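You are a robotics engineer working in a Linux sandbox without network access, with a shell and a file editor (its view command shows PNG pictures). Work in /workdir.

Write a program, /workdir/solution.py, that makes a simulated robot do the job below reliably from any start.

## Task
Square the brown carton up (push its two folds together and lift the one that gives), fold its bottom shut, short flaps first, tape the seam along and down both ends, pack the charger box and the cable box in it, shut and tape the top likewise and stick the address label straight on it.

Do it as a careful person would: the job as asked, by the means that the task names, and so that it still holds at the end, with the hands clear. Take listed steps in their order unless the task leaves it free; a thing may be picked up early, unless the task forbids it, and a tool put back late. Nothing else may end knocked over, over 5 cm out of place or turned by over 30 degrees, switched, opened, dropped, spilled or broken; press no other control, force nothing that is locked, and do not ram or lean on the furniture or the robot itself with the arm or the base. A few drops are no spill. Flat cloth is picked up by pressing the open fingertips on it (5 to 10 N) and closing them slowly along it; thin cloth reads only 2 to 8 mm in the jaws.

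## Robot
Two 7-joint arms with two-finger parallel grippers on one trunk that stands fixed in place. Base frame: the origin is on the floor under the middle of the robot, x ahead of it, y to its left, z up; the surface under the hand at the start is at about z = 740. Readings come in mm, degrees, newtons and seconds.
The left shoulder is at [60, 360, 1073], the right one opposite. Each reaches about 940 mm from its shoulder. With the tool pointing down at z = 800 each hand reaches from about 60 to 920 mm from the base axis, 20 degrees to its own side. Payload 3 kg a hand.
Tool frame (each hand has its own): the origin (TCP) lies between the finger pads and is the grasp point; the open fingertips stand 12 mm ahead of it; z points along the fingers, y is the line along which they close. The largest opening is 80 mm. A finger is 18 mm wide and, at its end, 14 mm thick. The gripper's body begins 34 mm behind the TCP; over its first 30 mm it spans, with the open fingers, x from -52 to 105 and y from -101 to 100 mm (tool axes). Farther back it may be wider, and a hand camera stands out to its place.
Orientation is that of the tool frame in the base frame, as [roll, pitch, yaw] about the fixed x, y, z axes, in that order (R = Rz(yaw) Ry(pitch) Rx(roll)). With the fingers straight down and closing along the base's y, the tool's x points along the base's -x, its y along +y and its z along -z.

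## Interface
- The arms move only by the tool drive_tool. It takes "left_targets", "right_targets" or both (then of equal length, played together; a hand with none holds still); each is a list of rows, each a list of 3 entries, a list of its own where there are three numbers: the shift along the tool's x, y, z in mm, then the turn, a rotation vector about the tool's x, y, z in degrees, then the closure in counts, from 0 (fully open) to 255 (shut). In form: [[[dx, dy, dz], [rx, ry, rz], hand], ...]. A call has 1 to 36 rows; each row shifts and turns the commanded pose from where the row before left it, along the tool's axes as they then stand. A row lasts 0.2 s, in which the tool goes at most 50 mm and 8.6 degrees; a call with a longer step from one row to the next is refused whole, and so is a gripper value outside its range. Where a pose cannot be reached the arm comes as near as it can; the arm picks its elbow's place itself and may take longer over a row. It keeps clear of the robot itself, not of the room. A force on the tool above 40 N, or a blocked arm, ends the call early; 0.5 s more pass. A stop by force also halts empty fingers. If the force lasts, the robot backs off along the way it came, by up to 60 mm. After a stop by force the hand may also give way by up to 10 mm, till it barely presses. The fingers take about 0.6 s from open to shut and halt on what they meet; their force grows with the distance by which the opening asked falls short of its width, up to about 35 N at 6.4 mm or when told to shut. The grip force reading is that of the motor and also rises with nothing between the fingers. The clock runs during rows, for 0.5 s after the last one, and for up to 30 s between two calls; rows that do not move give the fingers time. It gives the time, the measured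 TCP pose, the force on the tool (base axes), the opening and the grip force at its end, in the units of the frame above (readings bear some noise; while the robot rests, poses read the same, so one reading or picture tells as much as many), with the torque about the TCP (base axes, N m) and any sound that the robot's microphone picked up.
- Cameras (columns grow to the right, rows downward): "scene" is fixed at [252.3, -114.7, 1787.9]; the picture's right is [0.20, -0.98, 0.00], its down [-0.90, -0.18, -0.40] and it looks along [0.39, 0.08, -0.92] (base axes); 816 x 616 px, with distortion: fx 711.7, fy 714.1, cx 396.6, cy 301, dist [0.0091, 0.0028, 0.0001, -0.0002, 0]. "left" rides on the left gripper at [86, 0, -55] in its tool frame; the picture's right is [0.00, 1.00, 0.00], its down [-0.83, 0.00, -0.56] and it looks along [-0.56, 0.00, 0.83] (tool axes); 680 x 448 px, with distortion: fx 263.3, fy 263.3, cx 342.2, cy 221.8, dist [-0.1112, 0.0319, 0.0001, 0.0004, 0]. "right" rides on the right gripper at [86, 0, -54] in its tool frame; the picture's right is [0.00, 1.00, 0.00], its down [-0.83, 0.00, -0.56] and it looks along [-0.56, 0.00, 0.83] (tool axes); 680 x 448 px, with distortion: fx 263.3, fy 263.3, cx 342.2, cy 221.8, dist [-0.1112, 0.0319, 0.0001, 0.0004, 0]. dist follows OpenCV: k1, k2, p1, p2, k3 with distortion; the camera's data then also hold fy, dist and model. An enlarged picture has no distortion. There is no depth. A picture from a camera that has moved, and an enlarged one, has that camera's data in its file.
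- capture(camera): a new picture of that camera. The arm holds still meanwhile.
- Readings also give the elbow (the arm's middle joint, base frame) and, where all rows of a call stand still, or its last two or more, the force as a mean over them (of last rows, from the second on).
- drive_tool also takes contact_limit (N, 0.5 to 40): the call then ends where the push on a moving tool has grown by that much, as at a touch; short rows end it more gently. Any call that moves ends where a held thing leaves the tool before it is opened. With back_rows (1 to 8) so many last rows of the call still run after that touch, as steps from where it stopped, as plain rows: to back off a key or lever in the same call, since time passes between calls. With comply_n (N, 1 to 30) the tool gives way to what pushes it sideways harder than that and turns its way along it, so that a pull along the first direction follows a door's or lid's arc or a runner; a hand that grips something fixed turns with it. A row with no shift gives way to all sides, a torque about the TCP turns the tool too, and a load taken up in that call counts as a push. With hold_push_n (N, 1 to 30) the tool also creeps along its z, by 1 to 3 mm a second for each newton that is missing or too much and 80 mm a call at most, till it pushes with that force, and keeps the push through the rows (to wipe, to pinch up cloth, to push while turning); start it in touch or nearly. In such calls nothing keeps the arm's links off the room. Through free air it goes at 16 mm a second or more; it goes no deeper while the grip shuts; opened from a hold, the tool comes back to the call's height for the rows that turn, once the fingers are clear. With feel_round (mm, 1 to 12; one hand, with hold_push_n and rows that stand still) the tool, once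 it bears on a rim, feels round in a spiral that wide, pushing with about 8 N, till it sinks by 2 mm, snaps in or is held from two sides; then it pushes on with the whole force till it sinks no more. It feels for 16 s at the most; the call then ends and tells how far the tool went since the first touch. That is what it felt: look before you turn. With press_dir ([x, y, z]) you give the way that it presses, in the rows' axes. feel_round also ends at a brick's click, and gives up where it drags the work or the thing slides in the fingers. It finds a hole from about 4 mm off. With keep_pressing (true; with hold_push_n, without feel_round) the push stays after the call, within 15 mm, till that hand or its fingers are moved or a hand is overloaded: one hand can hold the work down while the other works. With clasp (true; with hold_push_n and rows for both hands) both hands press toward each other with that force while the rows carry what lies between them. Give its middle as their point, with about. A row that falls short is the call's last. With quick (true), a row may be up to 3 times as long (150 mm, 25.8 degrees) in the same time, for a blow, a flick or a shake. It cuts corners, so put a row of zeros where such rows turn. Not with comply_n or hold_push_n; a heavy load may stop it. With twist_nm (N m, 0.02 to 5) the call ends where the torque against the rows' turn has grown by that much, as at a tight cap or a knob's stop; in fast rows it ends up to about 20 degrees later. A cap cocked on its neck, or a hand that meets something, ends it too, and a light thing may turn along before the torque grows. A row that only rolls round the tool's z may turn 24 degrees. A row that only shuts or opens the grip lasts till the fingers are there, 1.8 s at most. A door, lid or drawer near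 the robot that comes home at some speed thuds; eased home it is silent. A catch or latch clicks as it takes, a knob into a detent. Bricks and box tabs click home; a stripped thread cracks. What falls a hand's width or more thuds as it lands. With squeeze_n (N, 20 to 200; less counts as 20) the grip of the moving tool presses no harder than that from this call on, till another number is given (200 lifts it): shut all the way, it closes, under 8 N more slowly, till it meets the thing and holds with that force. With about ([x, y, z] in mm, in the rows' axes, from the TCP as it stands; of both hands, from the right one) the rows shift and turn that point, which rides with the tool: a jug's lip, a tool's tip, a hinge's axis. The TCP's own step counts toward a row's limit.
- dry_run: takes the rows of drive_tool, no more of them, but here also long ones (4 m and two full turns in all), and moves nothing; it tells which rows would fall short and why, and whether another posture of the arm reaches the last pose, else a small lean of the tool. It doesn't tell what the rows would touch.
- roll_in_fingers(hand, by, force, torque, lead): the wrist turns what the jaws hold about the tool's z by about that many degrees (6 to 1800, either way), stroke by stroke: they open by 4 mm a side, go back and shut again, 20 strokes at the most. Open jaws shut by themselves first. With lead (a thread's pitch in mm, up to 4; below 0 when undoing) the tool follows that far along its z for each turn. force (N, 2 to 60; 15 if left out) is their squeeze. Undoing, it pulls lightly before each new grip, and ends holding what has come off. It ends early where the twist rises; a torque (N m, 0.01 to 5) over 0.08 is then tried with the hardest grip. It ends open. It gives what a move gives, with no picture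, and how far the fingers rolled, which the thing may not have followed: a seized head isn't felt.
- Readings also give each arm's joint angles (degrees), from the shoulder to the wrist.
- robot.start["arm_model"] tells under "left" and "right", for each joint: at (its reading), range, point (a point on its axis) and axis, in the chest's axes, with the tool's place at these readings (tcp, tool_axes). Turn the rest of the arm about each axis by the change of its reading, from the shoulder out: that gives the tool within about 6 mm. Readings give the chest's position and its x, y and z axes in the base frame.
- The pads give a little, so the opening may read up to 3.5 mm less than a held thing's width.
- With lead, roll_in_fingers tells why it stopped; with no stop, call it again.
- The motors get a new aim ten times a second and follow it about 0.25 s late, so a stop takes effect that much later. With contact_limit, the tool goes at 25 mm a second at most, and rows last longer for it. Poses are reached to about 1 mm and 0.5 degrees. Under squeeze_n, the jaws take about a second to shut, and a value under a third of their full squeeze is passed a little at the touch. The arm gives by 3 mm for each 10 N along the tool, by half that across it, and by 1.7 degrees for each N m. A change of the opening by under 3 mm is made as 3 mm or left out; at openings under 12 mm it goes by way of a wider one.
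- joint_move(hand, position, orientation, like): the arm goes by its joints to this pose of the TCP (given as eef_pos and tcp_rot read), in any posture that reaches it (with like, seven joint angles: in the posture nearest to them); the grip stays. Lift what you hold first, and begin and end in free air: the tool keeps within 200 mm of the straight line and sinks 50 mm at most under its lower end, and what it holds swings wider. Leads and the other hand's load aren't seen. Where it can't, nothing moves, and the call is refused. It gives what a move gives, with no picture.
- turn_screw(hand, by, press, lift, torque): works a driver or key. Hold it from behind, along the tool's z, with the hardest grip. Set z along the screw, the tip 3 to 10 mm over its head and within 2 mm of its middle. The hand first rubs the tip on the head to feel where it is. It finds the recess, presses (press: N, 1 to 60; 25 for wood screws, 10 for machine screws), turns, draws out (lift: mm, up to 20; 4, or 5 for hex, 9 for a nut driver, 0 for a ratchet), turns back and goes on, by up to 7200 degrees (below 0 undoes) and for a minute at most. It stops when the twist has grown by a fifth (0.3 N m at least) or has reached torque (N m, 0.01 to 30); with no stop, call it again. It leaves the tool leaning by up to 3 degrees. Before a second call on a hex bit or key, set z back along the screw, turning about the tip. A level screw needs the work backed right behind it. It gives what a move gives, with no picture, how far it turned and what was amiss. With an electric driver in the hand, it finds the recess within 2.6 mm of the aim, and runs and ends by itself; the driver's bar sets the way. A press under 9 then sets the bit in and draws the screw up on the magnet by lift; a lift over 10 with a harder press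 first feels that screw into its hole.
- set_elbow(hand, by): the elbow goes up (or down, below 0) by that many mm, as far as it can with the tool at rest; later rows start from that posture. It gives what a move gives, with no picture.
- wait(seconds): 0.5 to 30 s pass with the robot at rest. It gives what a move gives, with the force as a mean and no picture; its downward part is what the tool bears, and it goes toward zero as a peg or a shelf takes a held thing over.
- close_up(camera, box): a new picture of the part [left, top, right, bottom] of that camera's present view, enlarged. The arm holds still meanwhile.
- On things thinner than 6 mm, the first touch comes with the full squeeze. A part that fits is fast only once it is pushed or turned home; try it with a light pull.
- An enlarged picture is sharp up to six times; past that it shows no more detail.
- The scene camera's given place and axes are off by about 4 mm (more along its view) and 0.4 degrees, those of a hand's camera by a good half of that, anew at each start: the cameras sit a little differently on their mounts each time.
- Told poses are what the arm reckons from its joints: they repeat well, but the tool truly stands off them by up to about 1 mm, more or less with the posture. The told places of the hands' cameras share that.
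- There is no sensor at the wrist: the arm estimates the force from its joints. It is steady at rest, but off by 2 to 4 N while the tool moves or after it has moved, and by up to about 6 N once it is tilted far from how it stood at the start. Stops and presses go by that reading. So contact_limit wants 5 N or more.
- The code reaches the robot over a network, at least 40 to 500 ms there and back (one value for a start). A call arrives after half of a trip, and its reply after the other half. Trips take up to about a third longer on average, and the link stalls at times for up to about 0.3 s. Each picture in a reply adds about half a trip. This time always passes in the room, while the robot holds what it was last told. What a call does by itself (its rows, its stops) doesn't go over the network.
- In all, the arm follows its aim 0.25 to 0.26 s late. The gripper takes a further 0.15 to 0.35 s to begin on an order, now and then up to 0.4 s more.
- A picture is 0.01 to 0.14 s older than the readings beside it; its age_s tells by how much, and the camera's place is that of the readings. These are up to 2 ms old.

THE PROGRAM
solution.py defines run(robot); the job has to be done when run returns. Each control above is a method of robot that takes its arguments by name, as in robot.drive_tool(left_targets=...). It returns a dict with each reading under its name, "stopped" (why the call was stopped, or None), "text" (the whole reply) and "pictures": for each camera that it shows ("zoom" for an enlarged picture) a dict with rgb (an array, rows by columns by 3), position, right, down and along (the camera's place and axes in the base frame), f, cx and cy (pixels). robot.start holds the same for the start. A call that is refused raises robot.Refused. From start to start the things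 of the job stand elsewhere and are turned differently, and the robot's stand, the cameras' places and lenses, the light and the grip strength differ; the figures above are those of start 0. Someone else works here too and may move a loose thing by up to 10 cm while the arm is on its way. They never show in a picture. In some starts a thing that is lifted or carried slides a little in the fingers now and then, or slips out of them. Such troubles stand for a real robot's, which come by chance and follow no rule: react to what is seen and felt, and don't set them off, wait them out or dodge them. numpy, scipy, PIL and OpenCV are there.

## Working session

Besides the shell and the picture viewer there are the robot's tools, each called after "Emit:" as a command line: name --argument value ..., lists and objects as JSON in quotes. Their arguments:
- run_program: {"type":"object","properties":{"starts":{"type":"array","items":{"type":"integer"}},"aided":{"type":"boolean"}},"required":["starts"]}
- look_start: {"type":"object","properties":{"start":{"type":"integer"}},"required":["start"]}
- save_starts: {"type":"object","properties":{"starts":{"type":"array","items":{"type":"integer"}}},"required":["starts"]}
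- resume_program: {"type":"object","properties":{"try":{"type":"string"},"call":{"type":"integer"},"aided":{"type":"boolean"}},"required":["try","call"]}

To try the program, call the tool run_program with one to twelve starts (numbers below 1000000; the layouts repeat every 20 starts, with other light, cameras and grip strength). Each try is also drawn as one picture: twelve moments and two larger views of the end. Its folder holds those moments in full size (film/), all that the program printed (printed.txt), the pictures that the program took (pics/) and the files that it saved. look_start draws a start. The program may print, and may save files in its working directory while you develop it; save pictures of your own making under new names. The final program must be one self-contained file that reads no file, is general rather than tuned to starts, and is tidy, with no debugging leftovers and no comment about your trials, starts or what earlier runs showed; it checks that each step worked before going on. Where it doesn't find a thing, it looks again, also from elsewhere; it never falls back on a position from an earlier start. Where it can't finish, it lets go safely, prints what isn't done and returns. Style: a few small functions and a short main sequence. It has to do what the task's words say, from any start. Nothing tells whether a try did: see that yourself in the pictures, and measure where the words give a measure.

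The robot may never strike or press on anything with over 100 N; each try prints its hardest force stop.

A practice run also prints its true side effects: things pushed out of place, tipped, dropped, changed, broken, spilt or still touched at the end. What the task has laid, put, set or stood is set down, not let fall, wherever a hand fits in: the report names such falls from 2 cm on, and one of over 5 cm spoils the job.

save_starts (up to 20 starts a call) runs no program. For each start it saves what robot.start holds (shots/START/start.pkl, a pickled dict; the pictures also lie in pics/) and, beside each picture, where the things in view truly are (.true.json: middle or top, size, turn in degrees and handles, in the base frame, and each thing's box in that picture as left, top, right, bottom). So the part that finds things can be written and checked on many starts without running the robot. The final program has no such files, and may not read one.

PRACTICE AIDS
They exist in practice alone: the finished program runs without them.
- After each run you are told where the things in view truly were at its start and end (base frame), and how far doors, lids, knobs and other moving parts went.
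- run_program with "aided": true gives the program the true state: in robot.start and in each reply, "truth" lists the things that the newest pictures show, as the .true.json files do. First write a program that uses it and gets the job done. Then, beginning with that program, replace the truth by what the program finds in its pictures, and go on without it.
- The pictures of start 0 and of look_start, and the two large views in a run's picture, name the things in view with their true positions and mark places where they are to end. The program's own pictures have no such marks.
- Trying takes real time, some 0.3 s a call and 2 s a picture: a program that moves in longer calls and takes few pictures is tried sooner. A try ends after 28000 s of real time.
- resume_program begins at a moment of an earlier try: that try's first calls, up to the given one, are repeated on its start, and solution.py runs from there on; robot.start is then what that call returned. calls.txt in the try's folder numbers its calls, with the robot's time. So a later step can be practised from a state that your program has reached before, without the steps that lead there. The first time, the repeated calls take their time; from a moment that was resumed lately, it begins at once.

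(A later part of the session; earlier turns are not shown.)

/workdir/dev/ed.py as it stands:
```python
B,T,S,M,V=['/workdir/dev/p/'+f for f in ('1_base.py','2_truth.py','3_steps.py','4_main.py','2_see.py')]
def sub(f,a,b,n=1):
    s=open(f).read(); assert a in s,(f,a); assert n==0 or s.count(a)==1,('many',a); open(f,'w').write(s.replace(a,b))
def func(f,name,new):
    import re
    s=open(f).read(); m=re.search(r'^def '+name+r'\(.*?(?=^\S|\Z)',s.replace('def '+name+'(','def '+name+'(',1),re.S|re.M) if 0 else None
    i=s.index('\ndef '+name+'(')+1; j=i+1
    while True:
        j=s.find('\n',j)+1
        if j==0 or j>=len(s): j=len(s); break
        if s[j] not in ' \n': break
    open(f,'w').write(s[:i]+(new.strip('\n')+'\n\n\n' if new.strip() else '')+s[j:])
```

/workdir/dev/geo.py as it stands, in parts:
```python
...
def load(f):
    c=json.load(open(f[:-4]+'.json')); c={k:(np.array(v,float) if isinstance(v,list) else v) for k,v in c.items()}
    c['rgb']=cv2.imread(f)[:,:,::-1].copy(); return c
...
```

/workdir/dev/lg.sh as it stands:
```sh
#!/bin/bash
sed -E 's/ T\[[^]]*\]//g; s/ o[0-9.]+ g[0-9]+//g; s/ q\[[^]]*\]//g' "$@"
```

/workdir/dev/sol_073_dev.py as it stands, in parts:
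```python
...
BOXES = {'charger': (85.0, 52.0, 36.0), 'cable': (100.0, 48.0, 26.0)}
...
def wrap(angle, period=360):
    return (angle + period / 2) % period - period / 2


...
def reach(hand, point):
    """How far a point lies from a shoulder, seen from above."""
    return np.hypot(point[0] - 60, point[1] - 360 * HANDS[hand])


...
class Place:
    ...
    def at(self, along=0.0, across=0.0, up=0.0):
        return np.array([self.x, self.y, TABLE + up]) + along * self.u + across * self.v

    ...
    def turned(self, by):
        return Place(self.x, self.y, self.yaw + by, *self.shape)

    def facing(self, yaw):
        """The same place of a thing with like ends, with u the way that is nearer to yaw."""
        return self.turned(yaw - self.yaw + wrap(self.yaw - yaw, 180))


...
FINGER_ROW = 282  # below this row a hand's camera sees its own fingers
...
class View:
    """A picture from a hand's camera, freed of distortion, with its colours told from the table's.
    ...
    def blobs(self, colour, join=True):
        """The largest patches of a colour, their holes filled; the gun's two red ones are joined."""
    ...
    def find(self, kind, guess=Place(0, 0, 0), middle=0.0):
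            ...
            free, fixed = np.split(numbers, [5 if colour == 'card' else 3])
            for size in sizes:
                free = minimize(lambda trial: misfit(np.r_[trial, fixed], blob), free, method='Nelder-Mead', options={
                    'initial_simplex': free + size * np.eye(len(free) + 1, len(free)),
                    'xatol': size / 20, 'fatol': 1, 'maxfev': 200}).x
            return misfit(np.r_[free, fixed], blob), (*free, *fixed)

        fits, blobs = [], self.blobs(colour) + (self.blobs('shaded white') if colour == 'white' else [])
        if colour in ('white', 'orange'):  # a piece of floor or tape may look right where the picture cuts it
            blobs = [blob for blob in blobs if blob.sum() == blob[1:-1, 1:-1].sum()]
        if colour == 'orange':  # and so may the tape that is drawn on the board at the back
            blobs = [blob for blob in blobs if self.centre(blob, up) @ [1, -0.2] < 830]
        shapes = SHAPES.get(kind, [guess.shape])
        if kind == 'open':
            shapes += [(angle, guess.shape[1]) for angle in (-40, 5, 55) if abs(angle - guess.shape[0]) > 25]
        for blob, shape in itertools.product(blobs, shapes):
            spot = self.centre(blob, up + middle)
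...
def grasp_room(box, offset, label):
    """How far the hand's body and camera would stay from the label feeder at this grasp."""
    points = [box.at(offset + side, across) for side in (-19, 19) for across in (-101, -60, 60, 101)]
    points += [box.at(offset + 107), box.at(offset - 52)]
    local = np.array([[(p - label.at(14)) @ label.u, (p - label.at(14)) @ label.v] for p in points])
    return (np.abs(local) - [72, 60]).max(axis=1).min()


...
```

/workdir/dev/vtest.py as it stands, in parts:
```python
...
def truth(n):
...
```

```bash
cd /workdir/dev; grep -vE "^\?" ../runs/073_start414/log.txt | awk '/^== 19/{f=1} f' | ./lg.sh | cut -c1-150 | head -60; echo; ./lg.sh ../runs/073_start416/log.txt | cut -c1-170 | head -90
```

```text
== 19 sticking the label on @375
#376 t1054 look:1390 L[476,-35,1157] F[1,2,-1]
@377 t1054 l shut 520,-34,-8 iou 0.94
#378 t1058 slide_carton:1155 L[429,331,1120] F[2,0,-2]
#379 t1060 drag:746 R[520,-34,970] F[-2,2,1]
#380 t1062 drag:747 R[521,-34,904] F[-2,3,1]
#381 t1064 drag:749 R[521,-34,859] F[0,3,1]
#382 t1066 bear_down:720 R[521,-35,857] F[-1,4,5]
#383 t1068 bear_down:720 R[521,-34,857] F[-3,3,11]
#384 t1069 bear_down:720 R[521,-34,857] F[-4,2,14]
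  bear right -> 7.62
#385 t1072 drag:751 R[493,-129,857] F[0,4,10]
#386 t1074 drag:752 R[491,-130,969] F[-1,5,1]
#387 t1076 slide_carton:1157 R[431,-380,1121] F[0,2,1]
#388 t1079 look:1390 L[430,-130,1154] F[0,0,-2]
@389 t1079 l shut 491,-129,-2 iou 0.94
#390 t1082 look:1390 L[490,-129,1019] F[-1,0,0]
@391 t1082 l label NONE
#392 t1086 lay_label:1267 L[430,330,1119] F[0,1,-2]
#393 t1090 lay_label:1268 R[560,-206,952] F[-1,2,2]
#394 t1094 lay_label:1269 R[560,-191,867] F[-2,3,3]
#395 t1096 lay_label:1270 R[560,-191,859] F[-2,3,5]
#396 t1098 lay_label:1271 L[451,20,1170] F[0,0,-1]
#399 t1103 look:1390 L[777,164,984] F[0,0,-1]
@400 t1103 l label 804,162,-30 iou 0.92
#401 t1108 pick_label:1249 L[747,195,971] F[0,0,0]
#402 t1110 pick_label:1250 L[747,195,871] F[0,1,-1]
#403 t1113 pick_label:1251 L[769,183,841] F[-1,0,0]
#405 t1117 pick_label:1253 L[770,181,845] F[0,-1,8]
#406 t1120 pick_label:1254 L[726,207,1011] F[0,0,-1]
#407 t1124 lay_label:1274 L[477,-107,999] F[-2,1,-1]
#408 t1126 lay_label:1275 L[477,-107,939] F[0,0,-2]
#409 t1130 lay_label:1276 L[456,-107,878] F[-4,-1,4]
#410 t1133 lay_label:1277 R[541,-136,860] F[-2,2,7]
#411 t1137 lay_label:1278 L[456,-107,878] F[-3,0,0]
#412 t1140 lay_label:1279 L[419,-105,879] F[0,0,-2]
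#413 t1141 lay_label:1280 L[419,-104,936] F[0,2,-2]
#414 t1144 lay_label:1281 R[556,-306,1012] F[-2,3,1]
#415 t1148 lay_label:1282 R[431,-380,1121] F[0,3,0]
#416 t1151 stick_label:1298 L[536,-109,900] F[0,0,0]
#417 t1159 stick_label:1299 L[446,-106,870] F[1,0,-2]
#418 t1161 stick_label:1300 L[446,-105,1010] F[0,0,-3]
#419 t1163 look:1390 L[431,-129,1156] F[0,1,-2]
@420 t1163 l shut NONE
#421 t1166 look:1390 L[380,-129,1285] F[-1,1,-1]
@422 t1166 l shut NONE
#423 t1170 look:1390 L[452,-23,1286] F[1,1,-2]
@424 t1170 l shut 499,-130,-3 iou 0.92
#425 t1174 look:1390 L[436,-131,1154] F[-1,1,0]
@426 t1174 l shut NONE
#427 t1179 look:1390 L[390,300,1290] F[0,0,-1]
@428 t1179 l shut 502,-128,-1 iou 0.91
#429 t1184 look:1390 L[439,-127,1154] F[0,1,-2]
@430 t1184 l shut NONE
#431 t1189 look:1390 L[594,299,1287] F[1,1,-1]
@432 t1189 l shut NONE
#433 t1194 look:1390 L[482,1,1288] F[-1,-3,-2]
@434 t1194 l shut 500,-129,-2 iou 0.93
#435 t1197 look:1390 L[436,-129,1155] F[0,0,-2]
@436 t1197 l shut NONE

== 0 finding the things @0
#1 t1 survey:559 L[543,110,1195] F[1,1,0] R[550,-401,1195] F[0,0,-1]
#4 t9 survey:567 R[430,-380,1119] F[0,1,-1]
== 1 moving one box out of the way @4
#5 t11 look:1390 L[431,179,1220] F[2,0,2]
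@6 t11 l charger 677,-18,-23,0 iou 0.92
#7 t13 look:1390 L[431,180,1215] F[-2,0,0]
@8 t13 l cable 558,195,3,0 iou 0.95
#9 t16 look:1390 L[553,195,971] F[0,2,0]
@10 t16 l cable 557,197,3,0 iou 0.98
#11 t19 pick_box:611 L[557,197,860] F[0,1,2]
#12 t20 pick_box:612 L[558,197,811] F[0,0,1]
#13 t23 pick_box:612 L[558,197,760] F[1,2,0]
  lower left -> 0.0
?14 confirm pick_box cable 26413 11852 ratio 2.23
#15 t25 pick_box:615 L[558,197,761] F[0,2,3]
#16 t27 pick_box:619 L[558,197,851] F[0,2,-2]
#17 t28 set_box_down:624 L[425,245,850] F[0,2,0]
#18 t30 set_box_down:625 L[425,245,790] F[0,1,0]
#19 t31 set_box_down:625 L[425,245,761] F[2,1,2]
  lower left -> 0.0
#20 t33 set_box_down:627 L[426,246,760] F[1,1,0]
#21 t34 set_box_down:628 L[426,245,850] F[4,2,0]
#22 t35 park_box:674 R[430,-380,1120] F[0,-1,0]
#23 t36 look:1390 L[420,245,970] F[1,1,0]
@24 t36 l cable 425,244,179,0 iou 0.97
#25 t39 park_box:678 L[430,330,1120] F[1,1,-1]
== 2 moving the other box out of the way @25
#26 t41 look:1390 L[430,179,1222] F[0,2,-1]
@27 t41 l charger 676,-18,-23,0 iou 0.91
#28 t43 look:1390 L[430,180,1216] F[1,2,1]
@29 t43 l cable 426,242,-1,0 iou 0.97
#30 t47 look:1390 L[636,-19,971] F[0,1,0]
@31 t47 l charger 679,-18,-21,0 iou 0.96
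#32 t49 pick_box:611 L[678,-18,870] F[0,2,1]
#33 t50 pick_box:612 L[678,-18,820] F[2,1,0]
#34 t53 pick_box:612 L[678,-18,770] F[0,0,1]
  lower left -> 0.0
?35 confirm pick_box charger -36345 4514 ratio -8.05
HITCH ['park_box:672', 'pick_box:614', 'confirm:1382'] the "charger" thing is no longer where it was
#37 t56 back_off:278 R[430,-380,1130] F[0,0,-1]
#38 t57 withdraw:271 R[430,-380,1120] F[-1,0,0]
#39 t60 back_off:278 L[678,-18,1020] F[1,0,0]
#40 t62 withdraw:271 L[429,331,1120] F[2,2,0]
#41 t64 look:1390 L[430,180,1221] F[1,1,1]
@42 t64 l charger 765,23,-23,0 iou 0.90
#43 t66 look:1390 L[430,180,1216] F[2,0,1]
@44 t66 l cable 425,243,-1,0 iou 0.97
#45 t70 park_box:664 L[430,590,1120] F[1,0,2]
#46 t74 look:1390 R[700,24,965] F[-1,0,0]
@47 t74 r charger 763,24,-21,0 iou 0.95
#48 t76 pick_box:611 R[781,14,880] F[1,0,-1] right hand out of reach, approached as far as the arm can: row 4 (row 4: the arm is stretched; short by 14.0 mm and 3.0 degre
HITCH ['park_box:672', 'pick_box:611', 'fly:227'] the right hand cannot reach
#50 t79 back_off:278 L[430,590,1130] F[2,-1,0]
#51 t81 withdraw:271 L[429,330,1120] F[-1,1,1]
#52 t82 back_off:278 R[779,13,936] F[-1,-1,0] right hand out of reach, approached as far as the arm can: row 4 (row 4: the arm is stretched; short by 10.0 mm and 0.0 degr
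#53 t86 withdraw:271 R[428,-377,1120] F[0,0,-1]
#55 t89 look:1390 L[429,180,1220] F[1,0,0]
@56 t89 l charger 762,24,-22,0 iou 0.87
#57 t92 look:1390 L[430,180,1215] F[1,1,0]
@58 t92 l cable 426,243,-0,0 iou 0.98
#59 t95 look:1390 L[704,24,967] F[0,-1,2]
@60 t95 l charger 765,24,-21,0 iou 0.95
#61 t99 pick_box:611 L[790,14,869] F[2,3,2]
#62 t100 pick_box:612 L[790,14,869] F[1,1,1] left hand out of reach, approached as far as the arm can: row 1 (row 1: the arm is stretched; short by 25.0 mm and 0.0 degree
HITCH ['park_box:672', 'pick_box:612', 'g:1397'] the left hand cannot reach
#64 t103 back_off:278 R[430,-380,1130] F[-1,0,0]
#65 t103 withdraw:271 R[430,-380,1120] F[-1,0,0]
#66 t105 back_off:278 L[789,15,924] F[1,1,1] left hand out of reach, approached as far as the arm can: row 4 (row 4: the arm is stretched; short by 9.0 mm and 0.0 degrees
#67 t108 withdraw:271 L[428,330,1119] F[2,0,0]
#69 t112 look:1390 L[430,181,1220] F[2,0,2]
@70 t112 l charger 765,23,-24,0 iou 0.91
#71 t114 look:1390 L[431,181,1216] F[2,2,1]
@72 t114 l cable 426,243,-1,0 iou 0.97
#73 t119 park_box:664 L[430,590,1120] F[2,1,-1]
#74 t122 look:1390 R[701,24,964] F[-1,2,-1]
@75 t122 r charger 764,24,-21,0 iou 0.95
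#76 t124 pick_box:611 R[782,15,881] F[-1,0,0] right hand out of reach, approached as far as the arm can: row 4 (row 4: the arm is stretched; short by 15.0 mm and 3.0 degr
HITCH ['park_box:672', 'pick_box:611', 'fly:227'] the right hand cannot reach
#78 t128 back_off:278 L[430,590,1130] F[2,2,1]
#79 t130 withdraw:271 L[430,330,1118] F[1,1,1]
#80 t131 back_off:278 R[780,14,927] F[-1,0,-1] right hand out of reach, approached as far as the arm can: row 4 (row 4: the arm is stretched; short by 19.0 mm and 0.0 deg
#81 t136 withdraw:271 R[430,-378,1120] F[0,1,0]
#82 t137 look:1390 L[430,180,1220] F[2,2,0]
@83 t137 l charger 764,23,-23,0 iou 0.91
#84 t139 look:1390 L[430,180,1215] F[0,0,-1]
@85 t139 l cable 426,243,-0,0 iou 0.97
#86 t144 park_box:664 L[430,589,1119] F[3,1,0]
#87 t147 look:1390 R[701,23,966] F[-1,0,0]
@88 t147 r charger 763,24,-21,0 iou 0.95
```

```bash
cd /workdir/dev; grep -B14 -A22 "HITCH" ../runs/073_start413/log.txt | sed -E 's/ T\[[^]]*\]//g' | cut -c1-230
```

```text
#359 t876 raise_gun:1052 R[547,-524,899] F[-2,4,-6] o21.8 g28 q[-34,44,2,88,32,110,-39]
  sag -> -0.42
  bear left -> 0.0
#361 t884 lay_tape:1193 L[466,-27,858] F[-1,0,19] o0.0 g32 q[-10,31,46,130,83,29,-146] R[764,-61,955] F[-3,4,-5] o21.8 g28 q[-2,50,16,85,92,71,69]
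#362 t888 lay_tape:1196 L[466,-27,858] F[-1,0,20] o0.0 g33 q[-10,31,46,130,83,29,-146] R[742,-59,988] F[2,1,-6] o26.1 g27 q[-4,43,18,92,93,70,79] heard: rip, rip
#363 t892 lay_tape:1199 L[466,-27,858] F[-1,0,19] o0.0 g33 q[-10,31,46,130,83,29,-146] R[650,-48,1063] F[-2,3,-5] o22.1 g25 q[-6,22,21,114,99,70,45]
#364 t894 lay_tape:1201 L[466,-27,858] F[-1,0,19] o0.0 g32 q[-10,31,46,130,83,29,-146] R[650,-48,1054] F[-2,4,-4] o22.1 g25 q[-6,23,21,114,99,70,43]
#365 t896 bear_down:720 R[650,-48,1051] F[-2,3,-6] o22.1 g25 q[-6,23,21,114,99,70,43]
#366 t897 bear_down:720 R[650,-48,1047] F[-2,4,-1] o22.1 g26 q[-6,24,21,114,99,70,42]
#367 t898 bear_down:720 R[650,-48,1046] F[-2,3,2] o21.8 g25 q[-6,24,21,114,99,70,42] heard: rip
#368 t900 bear_down:720 R[650,-48,1046] F[-1,3,6] o21.8 g25 q[-6,24,21,114,99,70,42]
  bear right -> 11.45
#369 t901 lay_tape:1205 L[467,-27,858] F[0,1,18] o0.0 g32 q[-10,31,46,130,83,29,-146] R[611,-43,1046] F[-2,3,7] o21.8 g26 q[-7,19,22,121,102,71,40] heard: rip
#370 t905 lay_tape:1206 L[518,29,859] F[0,1,-2] o9.9 g0 q[-14,30,41,128,72,36,-140] R[611,-43,1045] F[-3,4,-1] o21.8 g25 q[-7,19,22,122,102,71,40] heard: rip stopped in row 13 (left hand): the force on the tool passed its limit at
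HITCH ['shut_and_tape:1231', 'lay_tape:1206', 'hold:1188'] stopped in row 13 (left hand): the force on the tool passed its limit at 40 N (the readings are from after the stop); the commanded pose is now the measured one
#372 t908 back_off:278 R[609,-67,1055] F[-3,2,-5] o21.8 g25 q[-9,16,21,123,101,74,41]
#373 t912 lower_gun:1057 R[548,-524,908] F[-3,4,-5] o22.1 g22 q[-34,43,3,88,32,111,-38] heard: snap
#374 t915 lower_gun:1058 R[503,-425,771] F[0,-3,4] o21.8 g26 q[1,22,-7,145,12,13,-17]
#375 t918 return_gun:1066 R[555,-559,771] F[-2,2,8] o22.1 g26 q[-16,30,-5,129,7,21,-40]
#376 t921 return_gun:1067 R[555,-559,771] F[-1,0,0] o69.6 g0 q[-16,30,-5,129,7,22,-40]
#377 t923 return_gun:1068 R[554,-559,916] F[-1,2,-2] o69.6 g0 q[-13,10,-8,131,2,39,-36]
?378 confirm return_gun gun 9946 4379 ratio 2.27
#379 t925 return_gun:1071 R[430,-379,1120] F[-1,0,0] o69.6 g0 q[-6,-34,3,144,2,69,-4]
#380 t926 withdraw:271 R[430,-380,1120] F[0,0,0] o69.6 g0 q[-6,-34,3,144,2,69,-4]
#381 t929 back_off:276 L[518,29,859] F[0,1,-2] o20.1 g0 q[-13,30,41,128,72,36,-140]
#382 t931 back_off:278 L[518,29,1020] F[0,1,-2] o20.1 g0 q[-18,6,44,130,70,52,-121]
#383 t935 withdraw:271 L[431,330,1120] F[0,-1,-1] o20.1 g0 q[-43,-44,39,142,27,77,-20]
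#385 t940 look:1390 L[464,-33,1205] F[0,0,0] o20.1 g0 q[16,0,29,99,0,81,44]
@386 t940 l open 522,-34,-7,93,84 iou 0.96
#387 t946 tape_gaps:596 L[391,-10,962] F[0,0,-1] o20.1 g0 q[18,0,30,136,0,44,48]
#389 t952 tape_gaps:596 L[652,-61,962] F[-2,-2,-1] o20.1 g0 q[8,45,40,78,-29,68,-130]
  gaps -> 10
#391 t955 fold_long_flaps:985 L[478,63,1005] F[0,-1,-1] o0.0 g33 q[-7,-3,41,133,9,48,-69] R[457,-117,1005] F[0,-1,-1] o0.0 g0 q[22,-11,8,142,8,46,-59]
#392 t960 fold_long_flaps:986 L[478,62,906] F[0,-1,-1] o0.0 g32 q[-8,11,42,137,-5,33,-60] R[457,-118,904] F[-1,-1,1] o0.0 g0 q[22,2,9,146,8,29,-60]
?394 confirm fold_long_flaps open 79889 58452 ratio 1.37
#395 t964 fold_long_flaps:987 L[470,-1,859] F[-1,1,-2] o0.0 g33 q[-39,58,70,139,22,5,-107] R[463,-68,860] F[-2,2,1] o0.0 g0 q[10,15,17,142,103,41,-153]
#396 t967 fold_long_flaps:989 L[467,-29,858] F[0,1,11] o0.0 g33 q[-35,59,69,137,22,3,-106] R[463,-68,859] F[-1,2,3] o0.0 g0 q[10,15,17,142,104,41,-153]
```

```bash
cd /workdir/dev; grep -H "HITCH.*force on the tool" ../runs/06[0457]_*/log.txt ../runs/07[03]_*/log.txt | cut -c1-200; python showpk.py 073_start414 420 422 424 426 2>&1 | tail -3; cat showpk.py; cat t39.py
```

```text
../runs/060_start202/log.txt:HITCH ['fold_short_flaps:850', 'both:225', 'move:184'] stopped in row 11 (left hand): the force on the tool passed its limit at 56 N (the readings are from after the stop)
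../runs/060_start202/log.txt:HITCH ['fold_short_flaps:850', 'both:225', 'move:184'] stopped in row 6 (left hand): the force on the tool passed its limit at 52 N (the readings are from after the stop);
../runs/060_start202/log.txt:HITCH ['fold_short_flaps:850', 'both:225', 'move:184'] stopped in row 9 (right hand): the force on the tool passed its limit at 46 N (the readings are from after the stop)
../runs/060_start203/log.txt:HITCH ['fold_short_flaps:850', 'both:225', 'move:184'] stopped in row 14 (left hand): the force on the tool passed its limit at 45 N (the readings are from after the stop)
../runs/064_start202/log.txt:HITCH ['shut_and_tape:1168', 'lay_tape:1136', 'roll:1128'] stopped in row 21 (right hand): the force on the tool passed its limit at 47 N (the readings are from after the 
../runs/064_start203/log.txt:HITCH ['shut_and_tape:1170', 'lower_gun:1013', 'move:188'] stopped in row 15 (right hand): the force on the tool passed its limit at 40 N (the readings are from after the 
../runs/065_start221/log.txt:HITCH ['shut_and_tape:1169', 'slide_carton:1109', 'drag:722'] stopped in row 5 (right hand): the force on the tool passed its limit at 41 N (the readings are from after th
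../runs/065_start221/log.txt:HITCH ['shut_and_tape:1169', 'slide_carton:1109', 'drag:724'] stopped in row 2 (right hand): the force on the tool passed its limit at 41 N (the readings are from after th
../runs/067_start231/log.txt:HITCH ['fold_short_flaps:905', 'both:232', 'move:191'] stopped in row 17 (right hand): the force on the tool passed its limit at 44 N (the readings are from after the stop
../runs/067_start231/log.txt:HITCH ['fold_short_flaps:905', 'both:232', 'move:191'] stopped in row 16 (right hand): the force on the tool passed its limit at 48 N (the readings are from after the stop
../runs/067_start231/log.txt:HITCH ['fold_short_flaps:905', 'both:232', 'move:191'] stopped in row 17 (right hand): the force on the tool passed its limit at 50 N (the readings are from after the stop
../runs/067_start231/log.txt:HITCH ['fold_short_flaps:905', 'both:232', 'move:191'] stopped in row 17 (right hand): the force on the tool passed its limit at 45 N (the readings are from after the stop
../runs/067_start231/log.txt:HITCH ['fold_short_flaps:905', 'both:232', 'move:191'] stopped in row 17 (right hand): the force on the tool passed its limit at 48 N (the readings are from after the stop
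../runs/067_start231/log.txt:HITCH ['fold_short_flaps:905', 'both:232', 'move:191'] stopped in row 18 (right hand): the force on the tool passed its limit at 46 N (the readings are from after the stop
../runs/070_start408/log.txt:HITCH ['stick_label:1280', 'lay_label:1256', 'pick_label:1236'] stopped in row 1 (left hand): the force on the tool passed its limit at 40 N (the readings are from after t
../runs/070_start409/log.txt:HITCH ['park_box:665', 'pick_box:608', 'jaws:236'] stopped in row 1 (left hand): the force on the tool passed its limit at 40 N (the readings are from after the stop); the
../runs/073_start413/log.txt:HITCH ['shut_and_tape:1231', 'lay_tape:1206', 'hold:1188'] stopped in row 13 (left hand): the force on the tool passed its limit at 40 N (the readings are from after the s
import sys,pickle,numpy as np,cv2,glob
from PIL import Image
# showpk.py run N N ... -> montage of raw pictures in look_/conf_ pickles
run=glob.glob(f'/workdir/runs/{sys.argv[1]}*')[0]; ims=[]
for n in sys.argv[2:]:
    f=(glob.glob(f'{run}/look_{int(n):03d}.pkl')+glob.glob(f'{run}/conf_{int(n):03d}.pkl'))[0]; d=pickle.load(open(f,'rb'))
    for s in d.get('shots',[d]):
        im=s['pic']['rgb'].copy(); cv2.putText(im,str(n),(5,20),0,0.7,(255,0,0),2); ims.append(im)
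while len(ims)%2: ims.append(0*ims[0])
Image.fromarray(np.vstack([np.hstack(ims[i:i+2]) for i in range(0,len(ims),2)])).save('/workdir/pics/m.png')
from vtest import *
ims=[]
for f in sys.argv[1:]:
    r,n=f.split(':'); d=pickle.load(open(f'/workdir/runs/{r}/look_{int(n):03d}.pkl','rb')); v=View(d['pic'],d['offset'])
    im=cv2.undistort(d['pic']['rgb'],v.lens,d['pic']['dist'])[:FINGER_ROW,:,::-1].copy()
    for col,c in (('red',(255,0,255)),('orange',(0,255,0))):
        for i,b in enumerate(v.blobs(col,join=False)):
            cs=cv2.findContours(b,cv2.RETR_EXTERNAL,cv2.CHAIN_APPROX_SIMPLE)[0]; cv2.drawContours(im,cs,-1,c,1)
            cv2.putText(im,str(i),tuple(cs[0][0][0].tolist()),0,0.5,c,1)
    ims.append(cv2.resize(im,None,fx=1.3,fy=1.3))
ims+=[0*ims[0]]*(len(ims)%2)
cv2.imwrite('/workdir/pics/m.png',np.vstack([np.hstack(ims[i:i+2]) for i in range(0,len(ims),2)]))
```

View /workdir/pics/m.png

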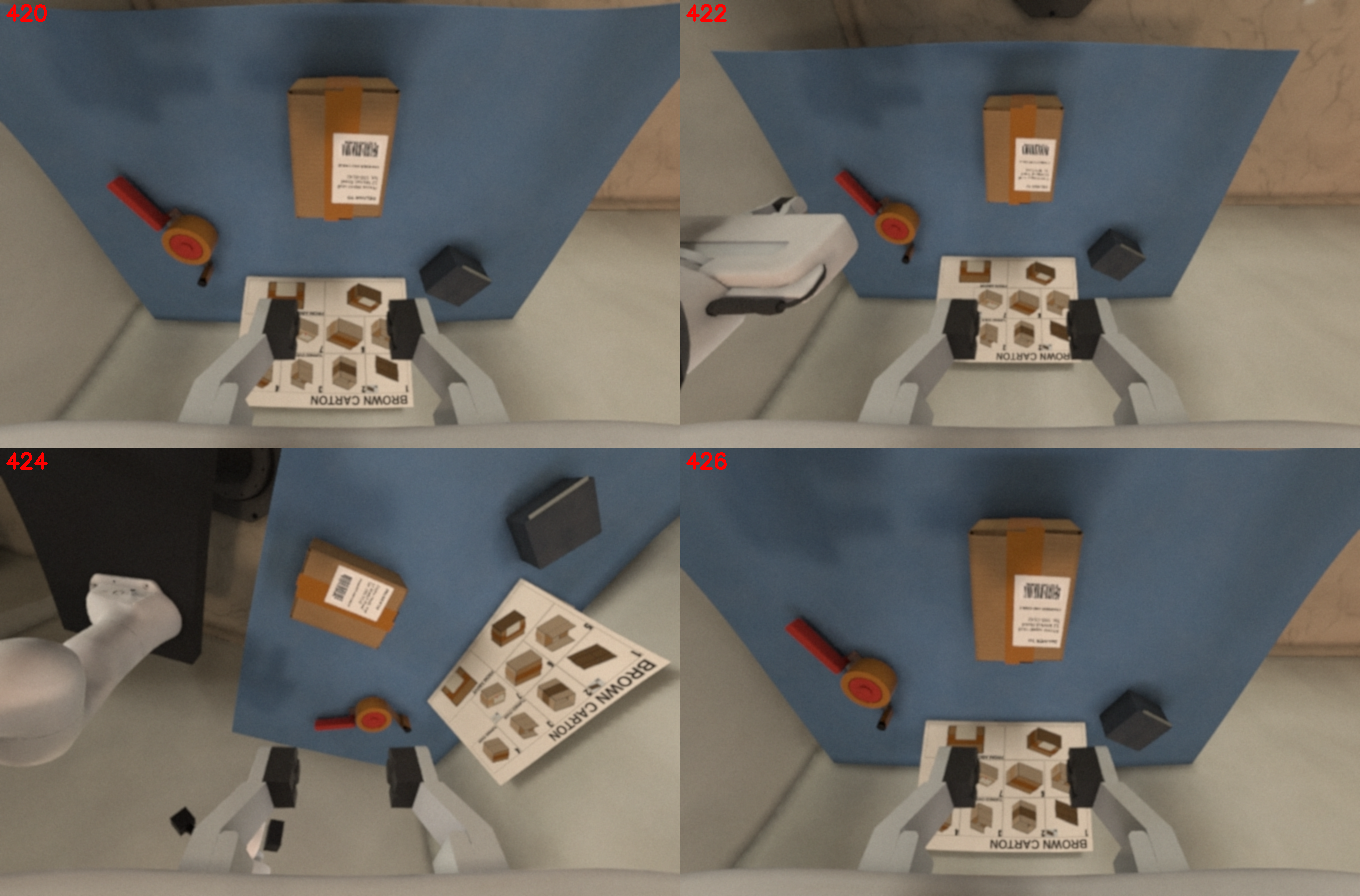

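```bash
cd /workdir/dev; cat vtest.py | head -30; cat > t40.py <<'EOF'
from vtest import *
ims=[]
for f in sys.argv[1:]:
    r,n=f.split(':'); d=pickle.load(open(f'/workdir/runs/{r}/look_{int(n):03d}.pkl','rb')); v=View(d['pic'],d['offset'])
    im=cv2.undistort(d['pic']['rgb'],v.lens,d['pic']['dist'])[:FINGER_ROW,:,::-1].copy()
    im[v.masks['card']]=im[v.masks['card']]*0.5+np.array([0,100,0])
    for i,b in enumerate(v.blobs('card')):
        cs=cv2.findContours(b,cv2.RETR_EXTERNAL,cv2.CHAIN_APPROX_SIMPLE)[0]; cv2.drawContours(im,cs,-1,(255,0,255),1)
    ims.append(cv2.resize(im[:,200:500],None,fx=2,fy=2,interpolation=cv2.INTER_NEAREST))
ims+=[0*ims[0]]*(len(ims)%2)
cv2.imwrite('/workdir/pics/m.png',np.vstack([np.hstack(ims[i:i+2]) for i in range(0,len(ims),2)]))
EOF
python t40.py 073_start414:420 073_start414:389; cat t20.py | head -40; cat t24.py | head -40
```

```text
import sys,glob,json,time,pickle; sys.path.insert(0,'/workdir/dev')
import numpy as np,cv2,itertools
from geo import load
P='/workdir/dev/p/'
G={'itertools':itertools}; exec(compile(''.join(open(P+f).read() for f in ('1_base.py','2_see.py','3_steps.py')),'sol','exec'),G); globals().update({k:v for k,v in G.items() if k[0]!='_'})
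def truth(n):
    T={}
    for f in glob.glob(f'/workdir/shots/{n}/pics/*.true.json'):
        for v in json.load(open(f)).values():
            if isinstance(v,list): T.update({t['name']:t for t in v if isinstance(t,dict)})
    o={}
    for k,nm,d in (('charger','charger box',90),('cable','cable box',90),('label','address label',90),('gun','red tape gun',0)):
        if nm in T: o[k]=Place(*T[nm]['centre'][:2],T[nm]['yaw']+d)
    if 'brown carton' in T: t=T['brown carton']; p=np.array(t['centre'])+70*heading(t['yaw']); o['flat']=Place(p[0],p[1],t['yaw'])
    return o
def overlay(pic,v,items):
    im=cv2.undistort(pic['rgb'],v.lens,pic['dist'])[:FINGER_ROW,:,::-1].copy()
    for p,kind,mid in items:
        d=v.silhouette(kind,p,mid); cv2.drawContours(im,cv2.findContours((d>128).astype('u1'),cv2.RETR_LIST,cv2.CHAIN_APPROX_NONE)[0],-1,(0,255,0),1)
    return im
if __name__=='__main__':
    for n in range(20):
        T=truth(n); s=f'{n:2d}'
        for cam in ('left','right'):
            v=View(load(glob.glob(f'/workdir/shots/{n}/pics/*_{cam}.png')[0])); s+=' |'
            for k,t in T.items():
                pts=v.pixels(t.at()+np.vstack(outline(k,(),0))@np.array([t.u,t.v,Z]))
                if (pts<0).any() or pts[:,0].max()>680 or pts[:,1].max()>295: continue
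                p=v.find(k)
                s+=f' {k[:3]} '+('NONE' if p is None else f'{p.x-t.x:.1f},{p.y-t.y:.1f},{wrap(p.yaw-t.yaw,360 if k=="gun" else 180):.1f}')+f'({100*v.misfit:.0f})'
from vtest import *
from multiprocessing import Pool
def one(f):
    d=pickle.load(open(f,'rb'))
    if 'kind' not in d or d['kind'] not in sys.argv[2].split(','): return None
    v=View(d['pic'],d['offset']); t=time.time(); p=v.find(d['kind'],Place(0,0,d['yaw'],*d['shape']),d['middle']); t=time.time()-t; o=d['found']
    same=(p is None and o is None) or (p and o and np.hypot(p.x-o[0],p.y-o[1])<1.5 and abs(wrap(p.yaw-o[2],360 if d['kind'] in('gun','flat') else 180))<1 and (d['kind'] not in ('gun','charger','cable') or tuple(p.shape)==tuple(o[3:])))
    return bool(same),f"{f[14:]} {d['kind']} {o and np.round(o,1)} {p and np.round([p.x,p.y,wrap(p.yaw),*p.shape],1)} {t:.1f}s"
with Pool(4) as P: r=[x for x in P.map(one,sorted(glob.glob(f'/workdir/runs/{sys.argv[1]}*/look_*.pkl'))) if x]
print(len(r),'looks'); [print('DIFF',s) for ok,s in r if not ok]
from vtest import *
from multiprocessing import Pool
def one(f):
    d=pickle.load(open(f,'rb')); v=View(d['pic'],d['offset'])
    return ' '.join([f[14:-4],*[k+':'+(','.join(f'{a:.0f}' for a in (p.x,p.y,wrap(p.yaw),*p.shape)) if (p:=v.find(k)) else '-') for k in sys.argv[2].split(',')]])
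with Pool(2) as P: print('\n'.join(P.map(one,sorted(glob.glob(f'/workdir/runs/{sys.argv[1]}*/look_00[23].pkl')))))
```

View /workdir/pics/m.png

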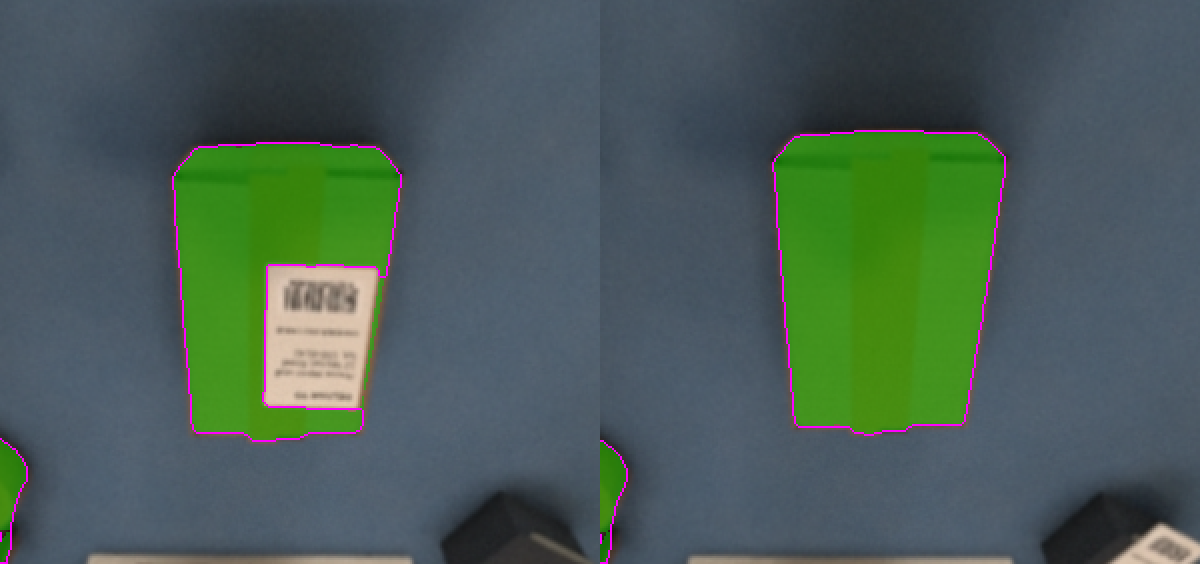

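```bash
cd /workdir/dev; cat > e_074.py <<'EOF'
from ed import *
sub(V, """        if colour in ('white', 'orange'):  # a piece""", """        if kind == 'shut':  # the label may cut a notch into the patch
            blobs += [cv2.fillConvexPoly(blob.copy(), cv2.convexHull(cv2.findNonZero(blob)), 255) for blob in blobs]
        if colour in ('white', 'orange'):  # a piece""")
EOF
python e_074.py; python t20.py 073_start41 shut | cut -c1-150 | head -40
cat > t41.py <<'EOF'
from vtest import *
for n in range(20):
    T=truth(n)
    if 'label' not in T: print(n,'no label'); continue
    label=T['label'].facing(0); s=f'{n} label {label.x:.0f},{label.y:.0f},{label.yaw:.0f}'
    for k in BOXES:
        if k not in T: continue
        box=T[k]
        grasps = [(box.turned(flip), offset) for flip in (0, 180) for offset in (0, -15, 15, -30, 30)]
        b, offset = max(grasps, key=lambda grasp: min(grasp_room(*grasp, label), 25)- abs(grasp[1]) / 10 - 12 * grasp[0].u[0])
        s+=f' | {k} {box.x:.0f},{box.y:.0f} room {grasp_room(b,offset,label):.0f} off {offset} yaw {wrap(b.yaw):.0f} reach {reach("left",b.at(offset)):.0f}'
    print(s)
EOF
python t41.py
```

```text
134 looks
DIFF 073_start414/look_420.pkl shut None [ 499.9 -129.9   -2. ] 1.0s
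DIFF 073_start414/look_422.pkl shut None [ 500.4 -130.6   -2.4] 3.2s
DIFF 073_start414/look_426.pkl shut None [ 500.8 -130.1   -2.1] 1.6s
DIFF 073_start414/look_430.pkl shut None [ 500.9 -130.1   -1.7] 1.3s
DIFF 073_start414/look_432.pkl shut None [ 498.7 -129.9    0.6] 3.6s
DIFF 073_start414/look_436.pkl shut None [ 500.7 -130.    -1.9] 1.2s
DIFF 073_start414/look_444.pkl shut None [ 500.3 -130.3   -2. ] 1.3s
DIFF 073_start414/look_446.pkl shut None [ 501.  -130.7   -2.2] 2.5s
DIFF 073_start414/look_450.pkl shut None [ 500.7 -130.1   -2. ] 0.9s
DIFF 073_start414/look_454.pkl shut None [ 500.8 -130.3   -2.2] 0.8s
DIFF 073_start414/look_456.pkl shut None [ 498.4 -130.4    0. ] 1.6s
DIFF 073_start414/look_460.pkl shut None [ 500.9 -130.1   -1.9] 0.8s
DIFF 073_start414/look_467.pkl shut None [ 500.4 -130.2   -2.1] 0.9s
DIFF 073_start414/look_469.pkl shut None [ 501.2 -130.8   -2.2] 1.5s
DIFF 073_start414/look_473.pkl shut None [ 500.6 -130.3   -2.1] 0.7s
DIFF 073_start414/look_477.pkl shut None [ 500.7 -130.1   -2.1] 0.7s
DIFF 073_start414/look_479.pkl shut None [ 498.4 -130.5    0.5] 1.5s
DIFF 073_start414/look_483.pkl shut None [ 500.4 -129.7   -1.9] 0.8s
DIFF 073_start414/look_491.pkl shut None [ 500.9 -130.2   -2.2] 0.7s
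DIFF 073_start414/look_493.pkl shut None [ 500.5 -130.8   -2.3] 1.3s
DIFF 073_start414/look_497.pkl shut None [ 500.9 -130.    -1.9] 0.8s
DIFF 073_start414/look_501.pkl shut None [ 500.7 -130.2   -2.2] 0.8s
DIFF 073_start414/look_503.pkl shut None [ 498.6 -130.5    0.7] 1.5s
DIFF 073_start414/look_507.pkl shut None [ 500.9 -130.1   -1.9] 0.9s
DIFF 073_start414/look_514.pkl shut None [ 500.6 -129.8   -2.2] 1.8s
DIFF 073_start414/look_516.pkl shut None [ 500.8 -130.9   -2.3] 3.3s
DIFF 073_start414/look_520.pkl shut None [ 500.8 -130.1   -2. ] 2.1s
DIFF 073_start414/look_524.pkl shut None [ 500.4 -130.    -1.9] 1.5s
DIFF 073_start414/look_526.pkl shut None [ 498.3 -130.3    0.8] 3.2s
DIFF 073_start414/look_530.pkl shut None [ 501.  -130.2   -2.2] 1.5s
DIFF 073_start414/look_537.pkl shut None [ 500.9 -130.2   -1.9] 1.1s
DIFF 073_start414/look_539.pkl shut None [ 501.6 -131.3   -2.6] 2.1s
DIFF 073_start414/look_543.pkl shut None [ 500.7 -129.7   -2. ] 0.9s
DIFF 073_start414/look_547.pkl shut None [ 500.7 -130.1   -2.1] 0.7s
DIFF 073_start414/look_549.pkl shut None [ 498.7 -130.6    0.5] 1.5s
DIFF 073_start414/look_553.pkl shut None [ 500.7 -130.1   -2.1] 0.8s
DIFF 073_start414/look_560.pkl shut None [ 500.9 -130.5   -2.1] 0.8s
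DIFF 073_start414/look_562.pkl shut None [ 500.9 -130.6   -2.3] 1.4s
DIFF 073_start414/look_566.pkl shut None [ 500.6 -130.    -2.3] 0.9s
0 label 745,169,1 | charger 569,279 room 34 off 0 yaw 91 reach 515 | cable 619,157 room 30 off 15 yaw -144 reach 586
1 label 876,153,11 | charger 653,101 room 94 off 0 yaw -131 reach 647 | cable 710,241 room 51 off 0 yaw 146 reach 661
2 label 775,77,-7 | charger 693,-116 room 50 off 0 yaw 111 reach 792 | cable 649,62 room 16 off 30 yaw -123 reach 658
3 label 795,62,-14 | charger 616,23 room 41 off 0 yaw 137 reach 650 | cable 456,166 room 193 off 0 yaw -116 reach 441
4 label 810,75,18 | charger 738,-102 room 31 off -15 yaw 139 reach 835 | cable 573,122 room 92 off 0 yaw 141 reach 566
5 label 857,233,21 | charger 717,146 room 28 off 0 yaw -113 reach 691 | cable 605,235 room 126 off 0 yaw -171 reach 559
6 label 798,146,20 | charger 702,-45 room 32 off 0 yaw 171 reach 759 | cable 649,147 room 30 off 0 yaw -166 reach 626
7 label 804,49,-3 | charger 544,-63 room 113 off 0 yaw 134 reach 643 | cable 656,88 room 35 off 15 yaw -151 reach 646
8 label 802,161,0 | charger 671,39 room 58 off 0 yaw -104 reach 690 | cable 580,174 room 112 off 0 yaw -176 reach 552
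9 label 748,83,-3 | charger 603,125 room 24 off 30 yaw -137 reach 580 | cable 490,240 room 157 off 0 yaw 168 reach 446
10 label 801,230,20 | charger 675,171 room 21 off 30 yaw -106 reach 645 | cable 578,282 room 43 off 0 yaw 93 reach 524
11 label 700,161,-26 | charger 524,29 room 36 off 0 yaw 140 reach 570 | cable 668,-18 room 22 off 30 yaw 171 reach 688
12 label 798,35,0 | charger 635,-15 room 10 off 30 yaw -95 reach 701 | cable 591,129 room 72 off 0 yaw -142 reach 579
13 label 786,141,-15 | charger 599,78 room 64 off 0 yaw -136 reach 608 | cable 597,228 room 51 off 0 yaw -136 reach 553
14 label 808,165,-31 | charger 671,66 room 17 off -30 yaw 116 reach 702 | cable 504,129 room 136 off 0 yaw -146 reach 500
15 label 748,156,16 | charger 636,-27 room 82 off 0 yaw -163 reach 694 | cable 625,155 room 24 off 15 yaw -156 reach 590
16 label 759,140,-19 | charger 678,-17 room 13 off 0 yaw 158 reach 724 | cable 555,198 room 97 off 0 yaw -176 reach 521
17 label 860,173,-23 | charger 745,94 room 28 off 0 yaw -175 reach 735 | cable 757,239 room 15 off 30 yaw 96 reach 700
18 label 836,187,17 | charger 480,192 room 196 off 0 yaw 152 reach 452 | cable 508,335 room 141 off 0 yaw 97 reach 449
19 label 840,136,12 | charger 685,84 room 33 off 15 yaw -125 reach 680 | cable 565,226 room 132 off 0 yaw -143 reach 522
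```

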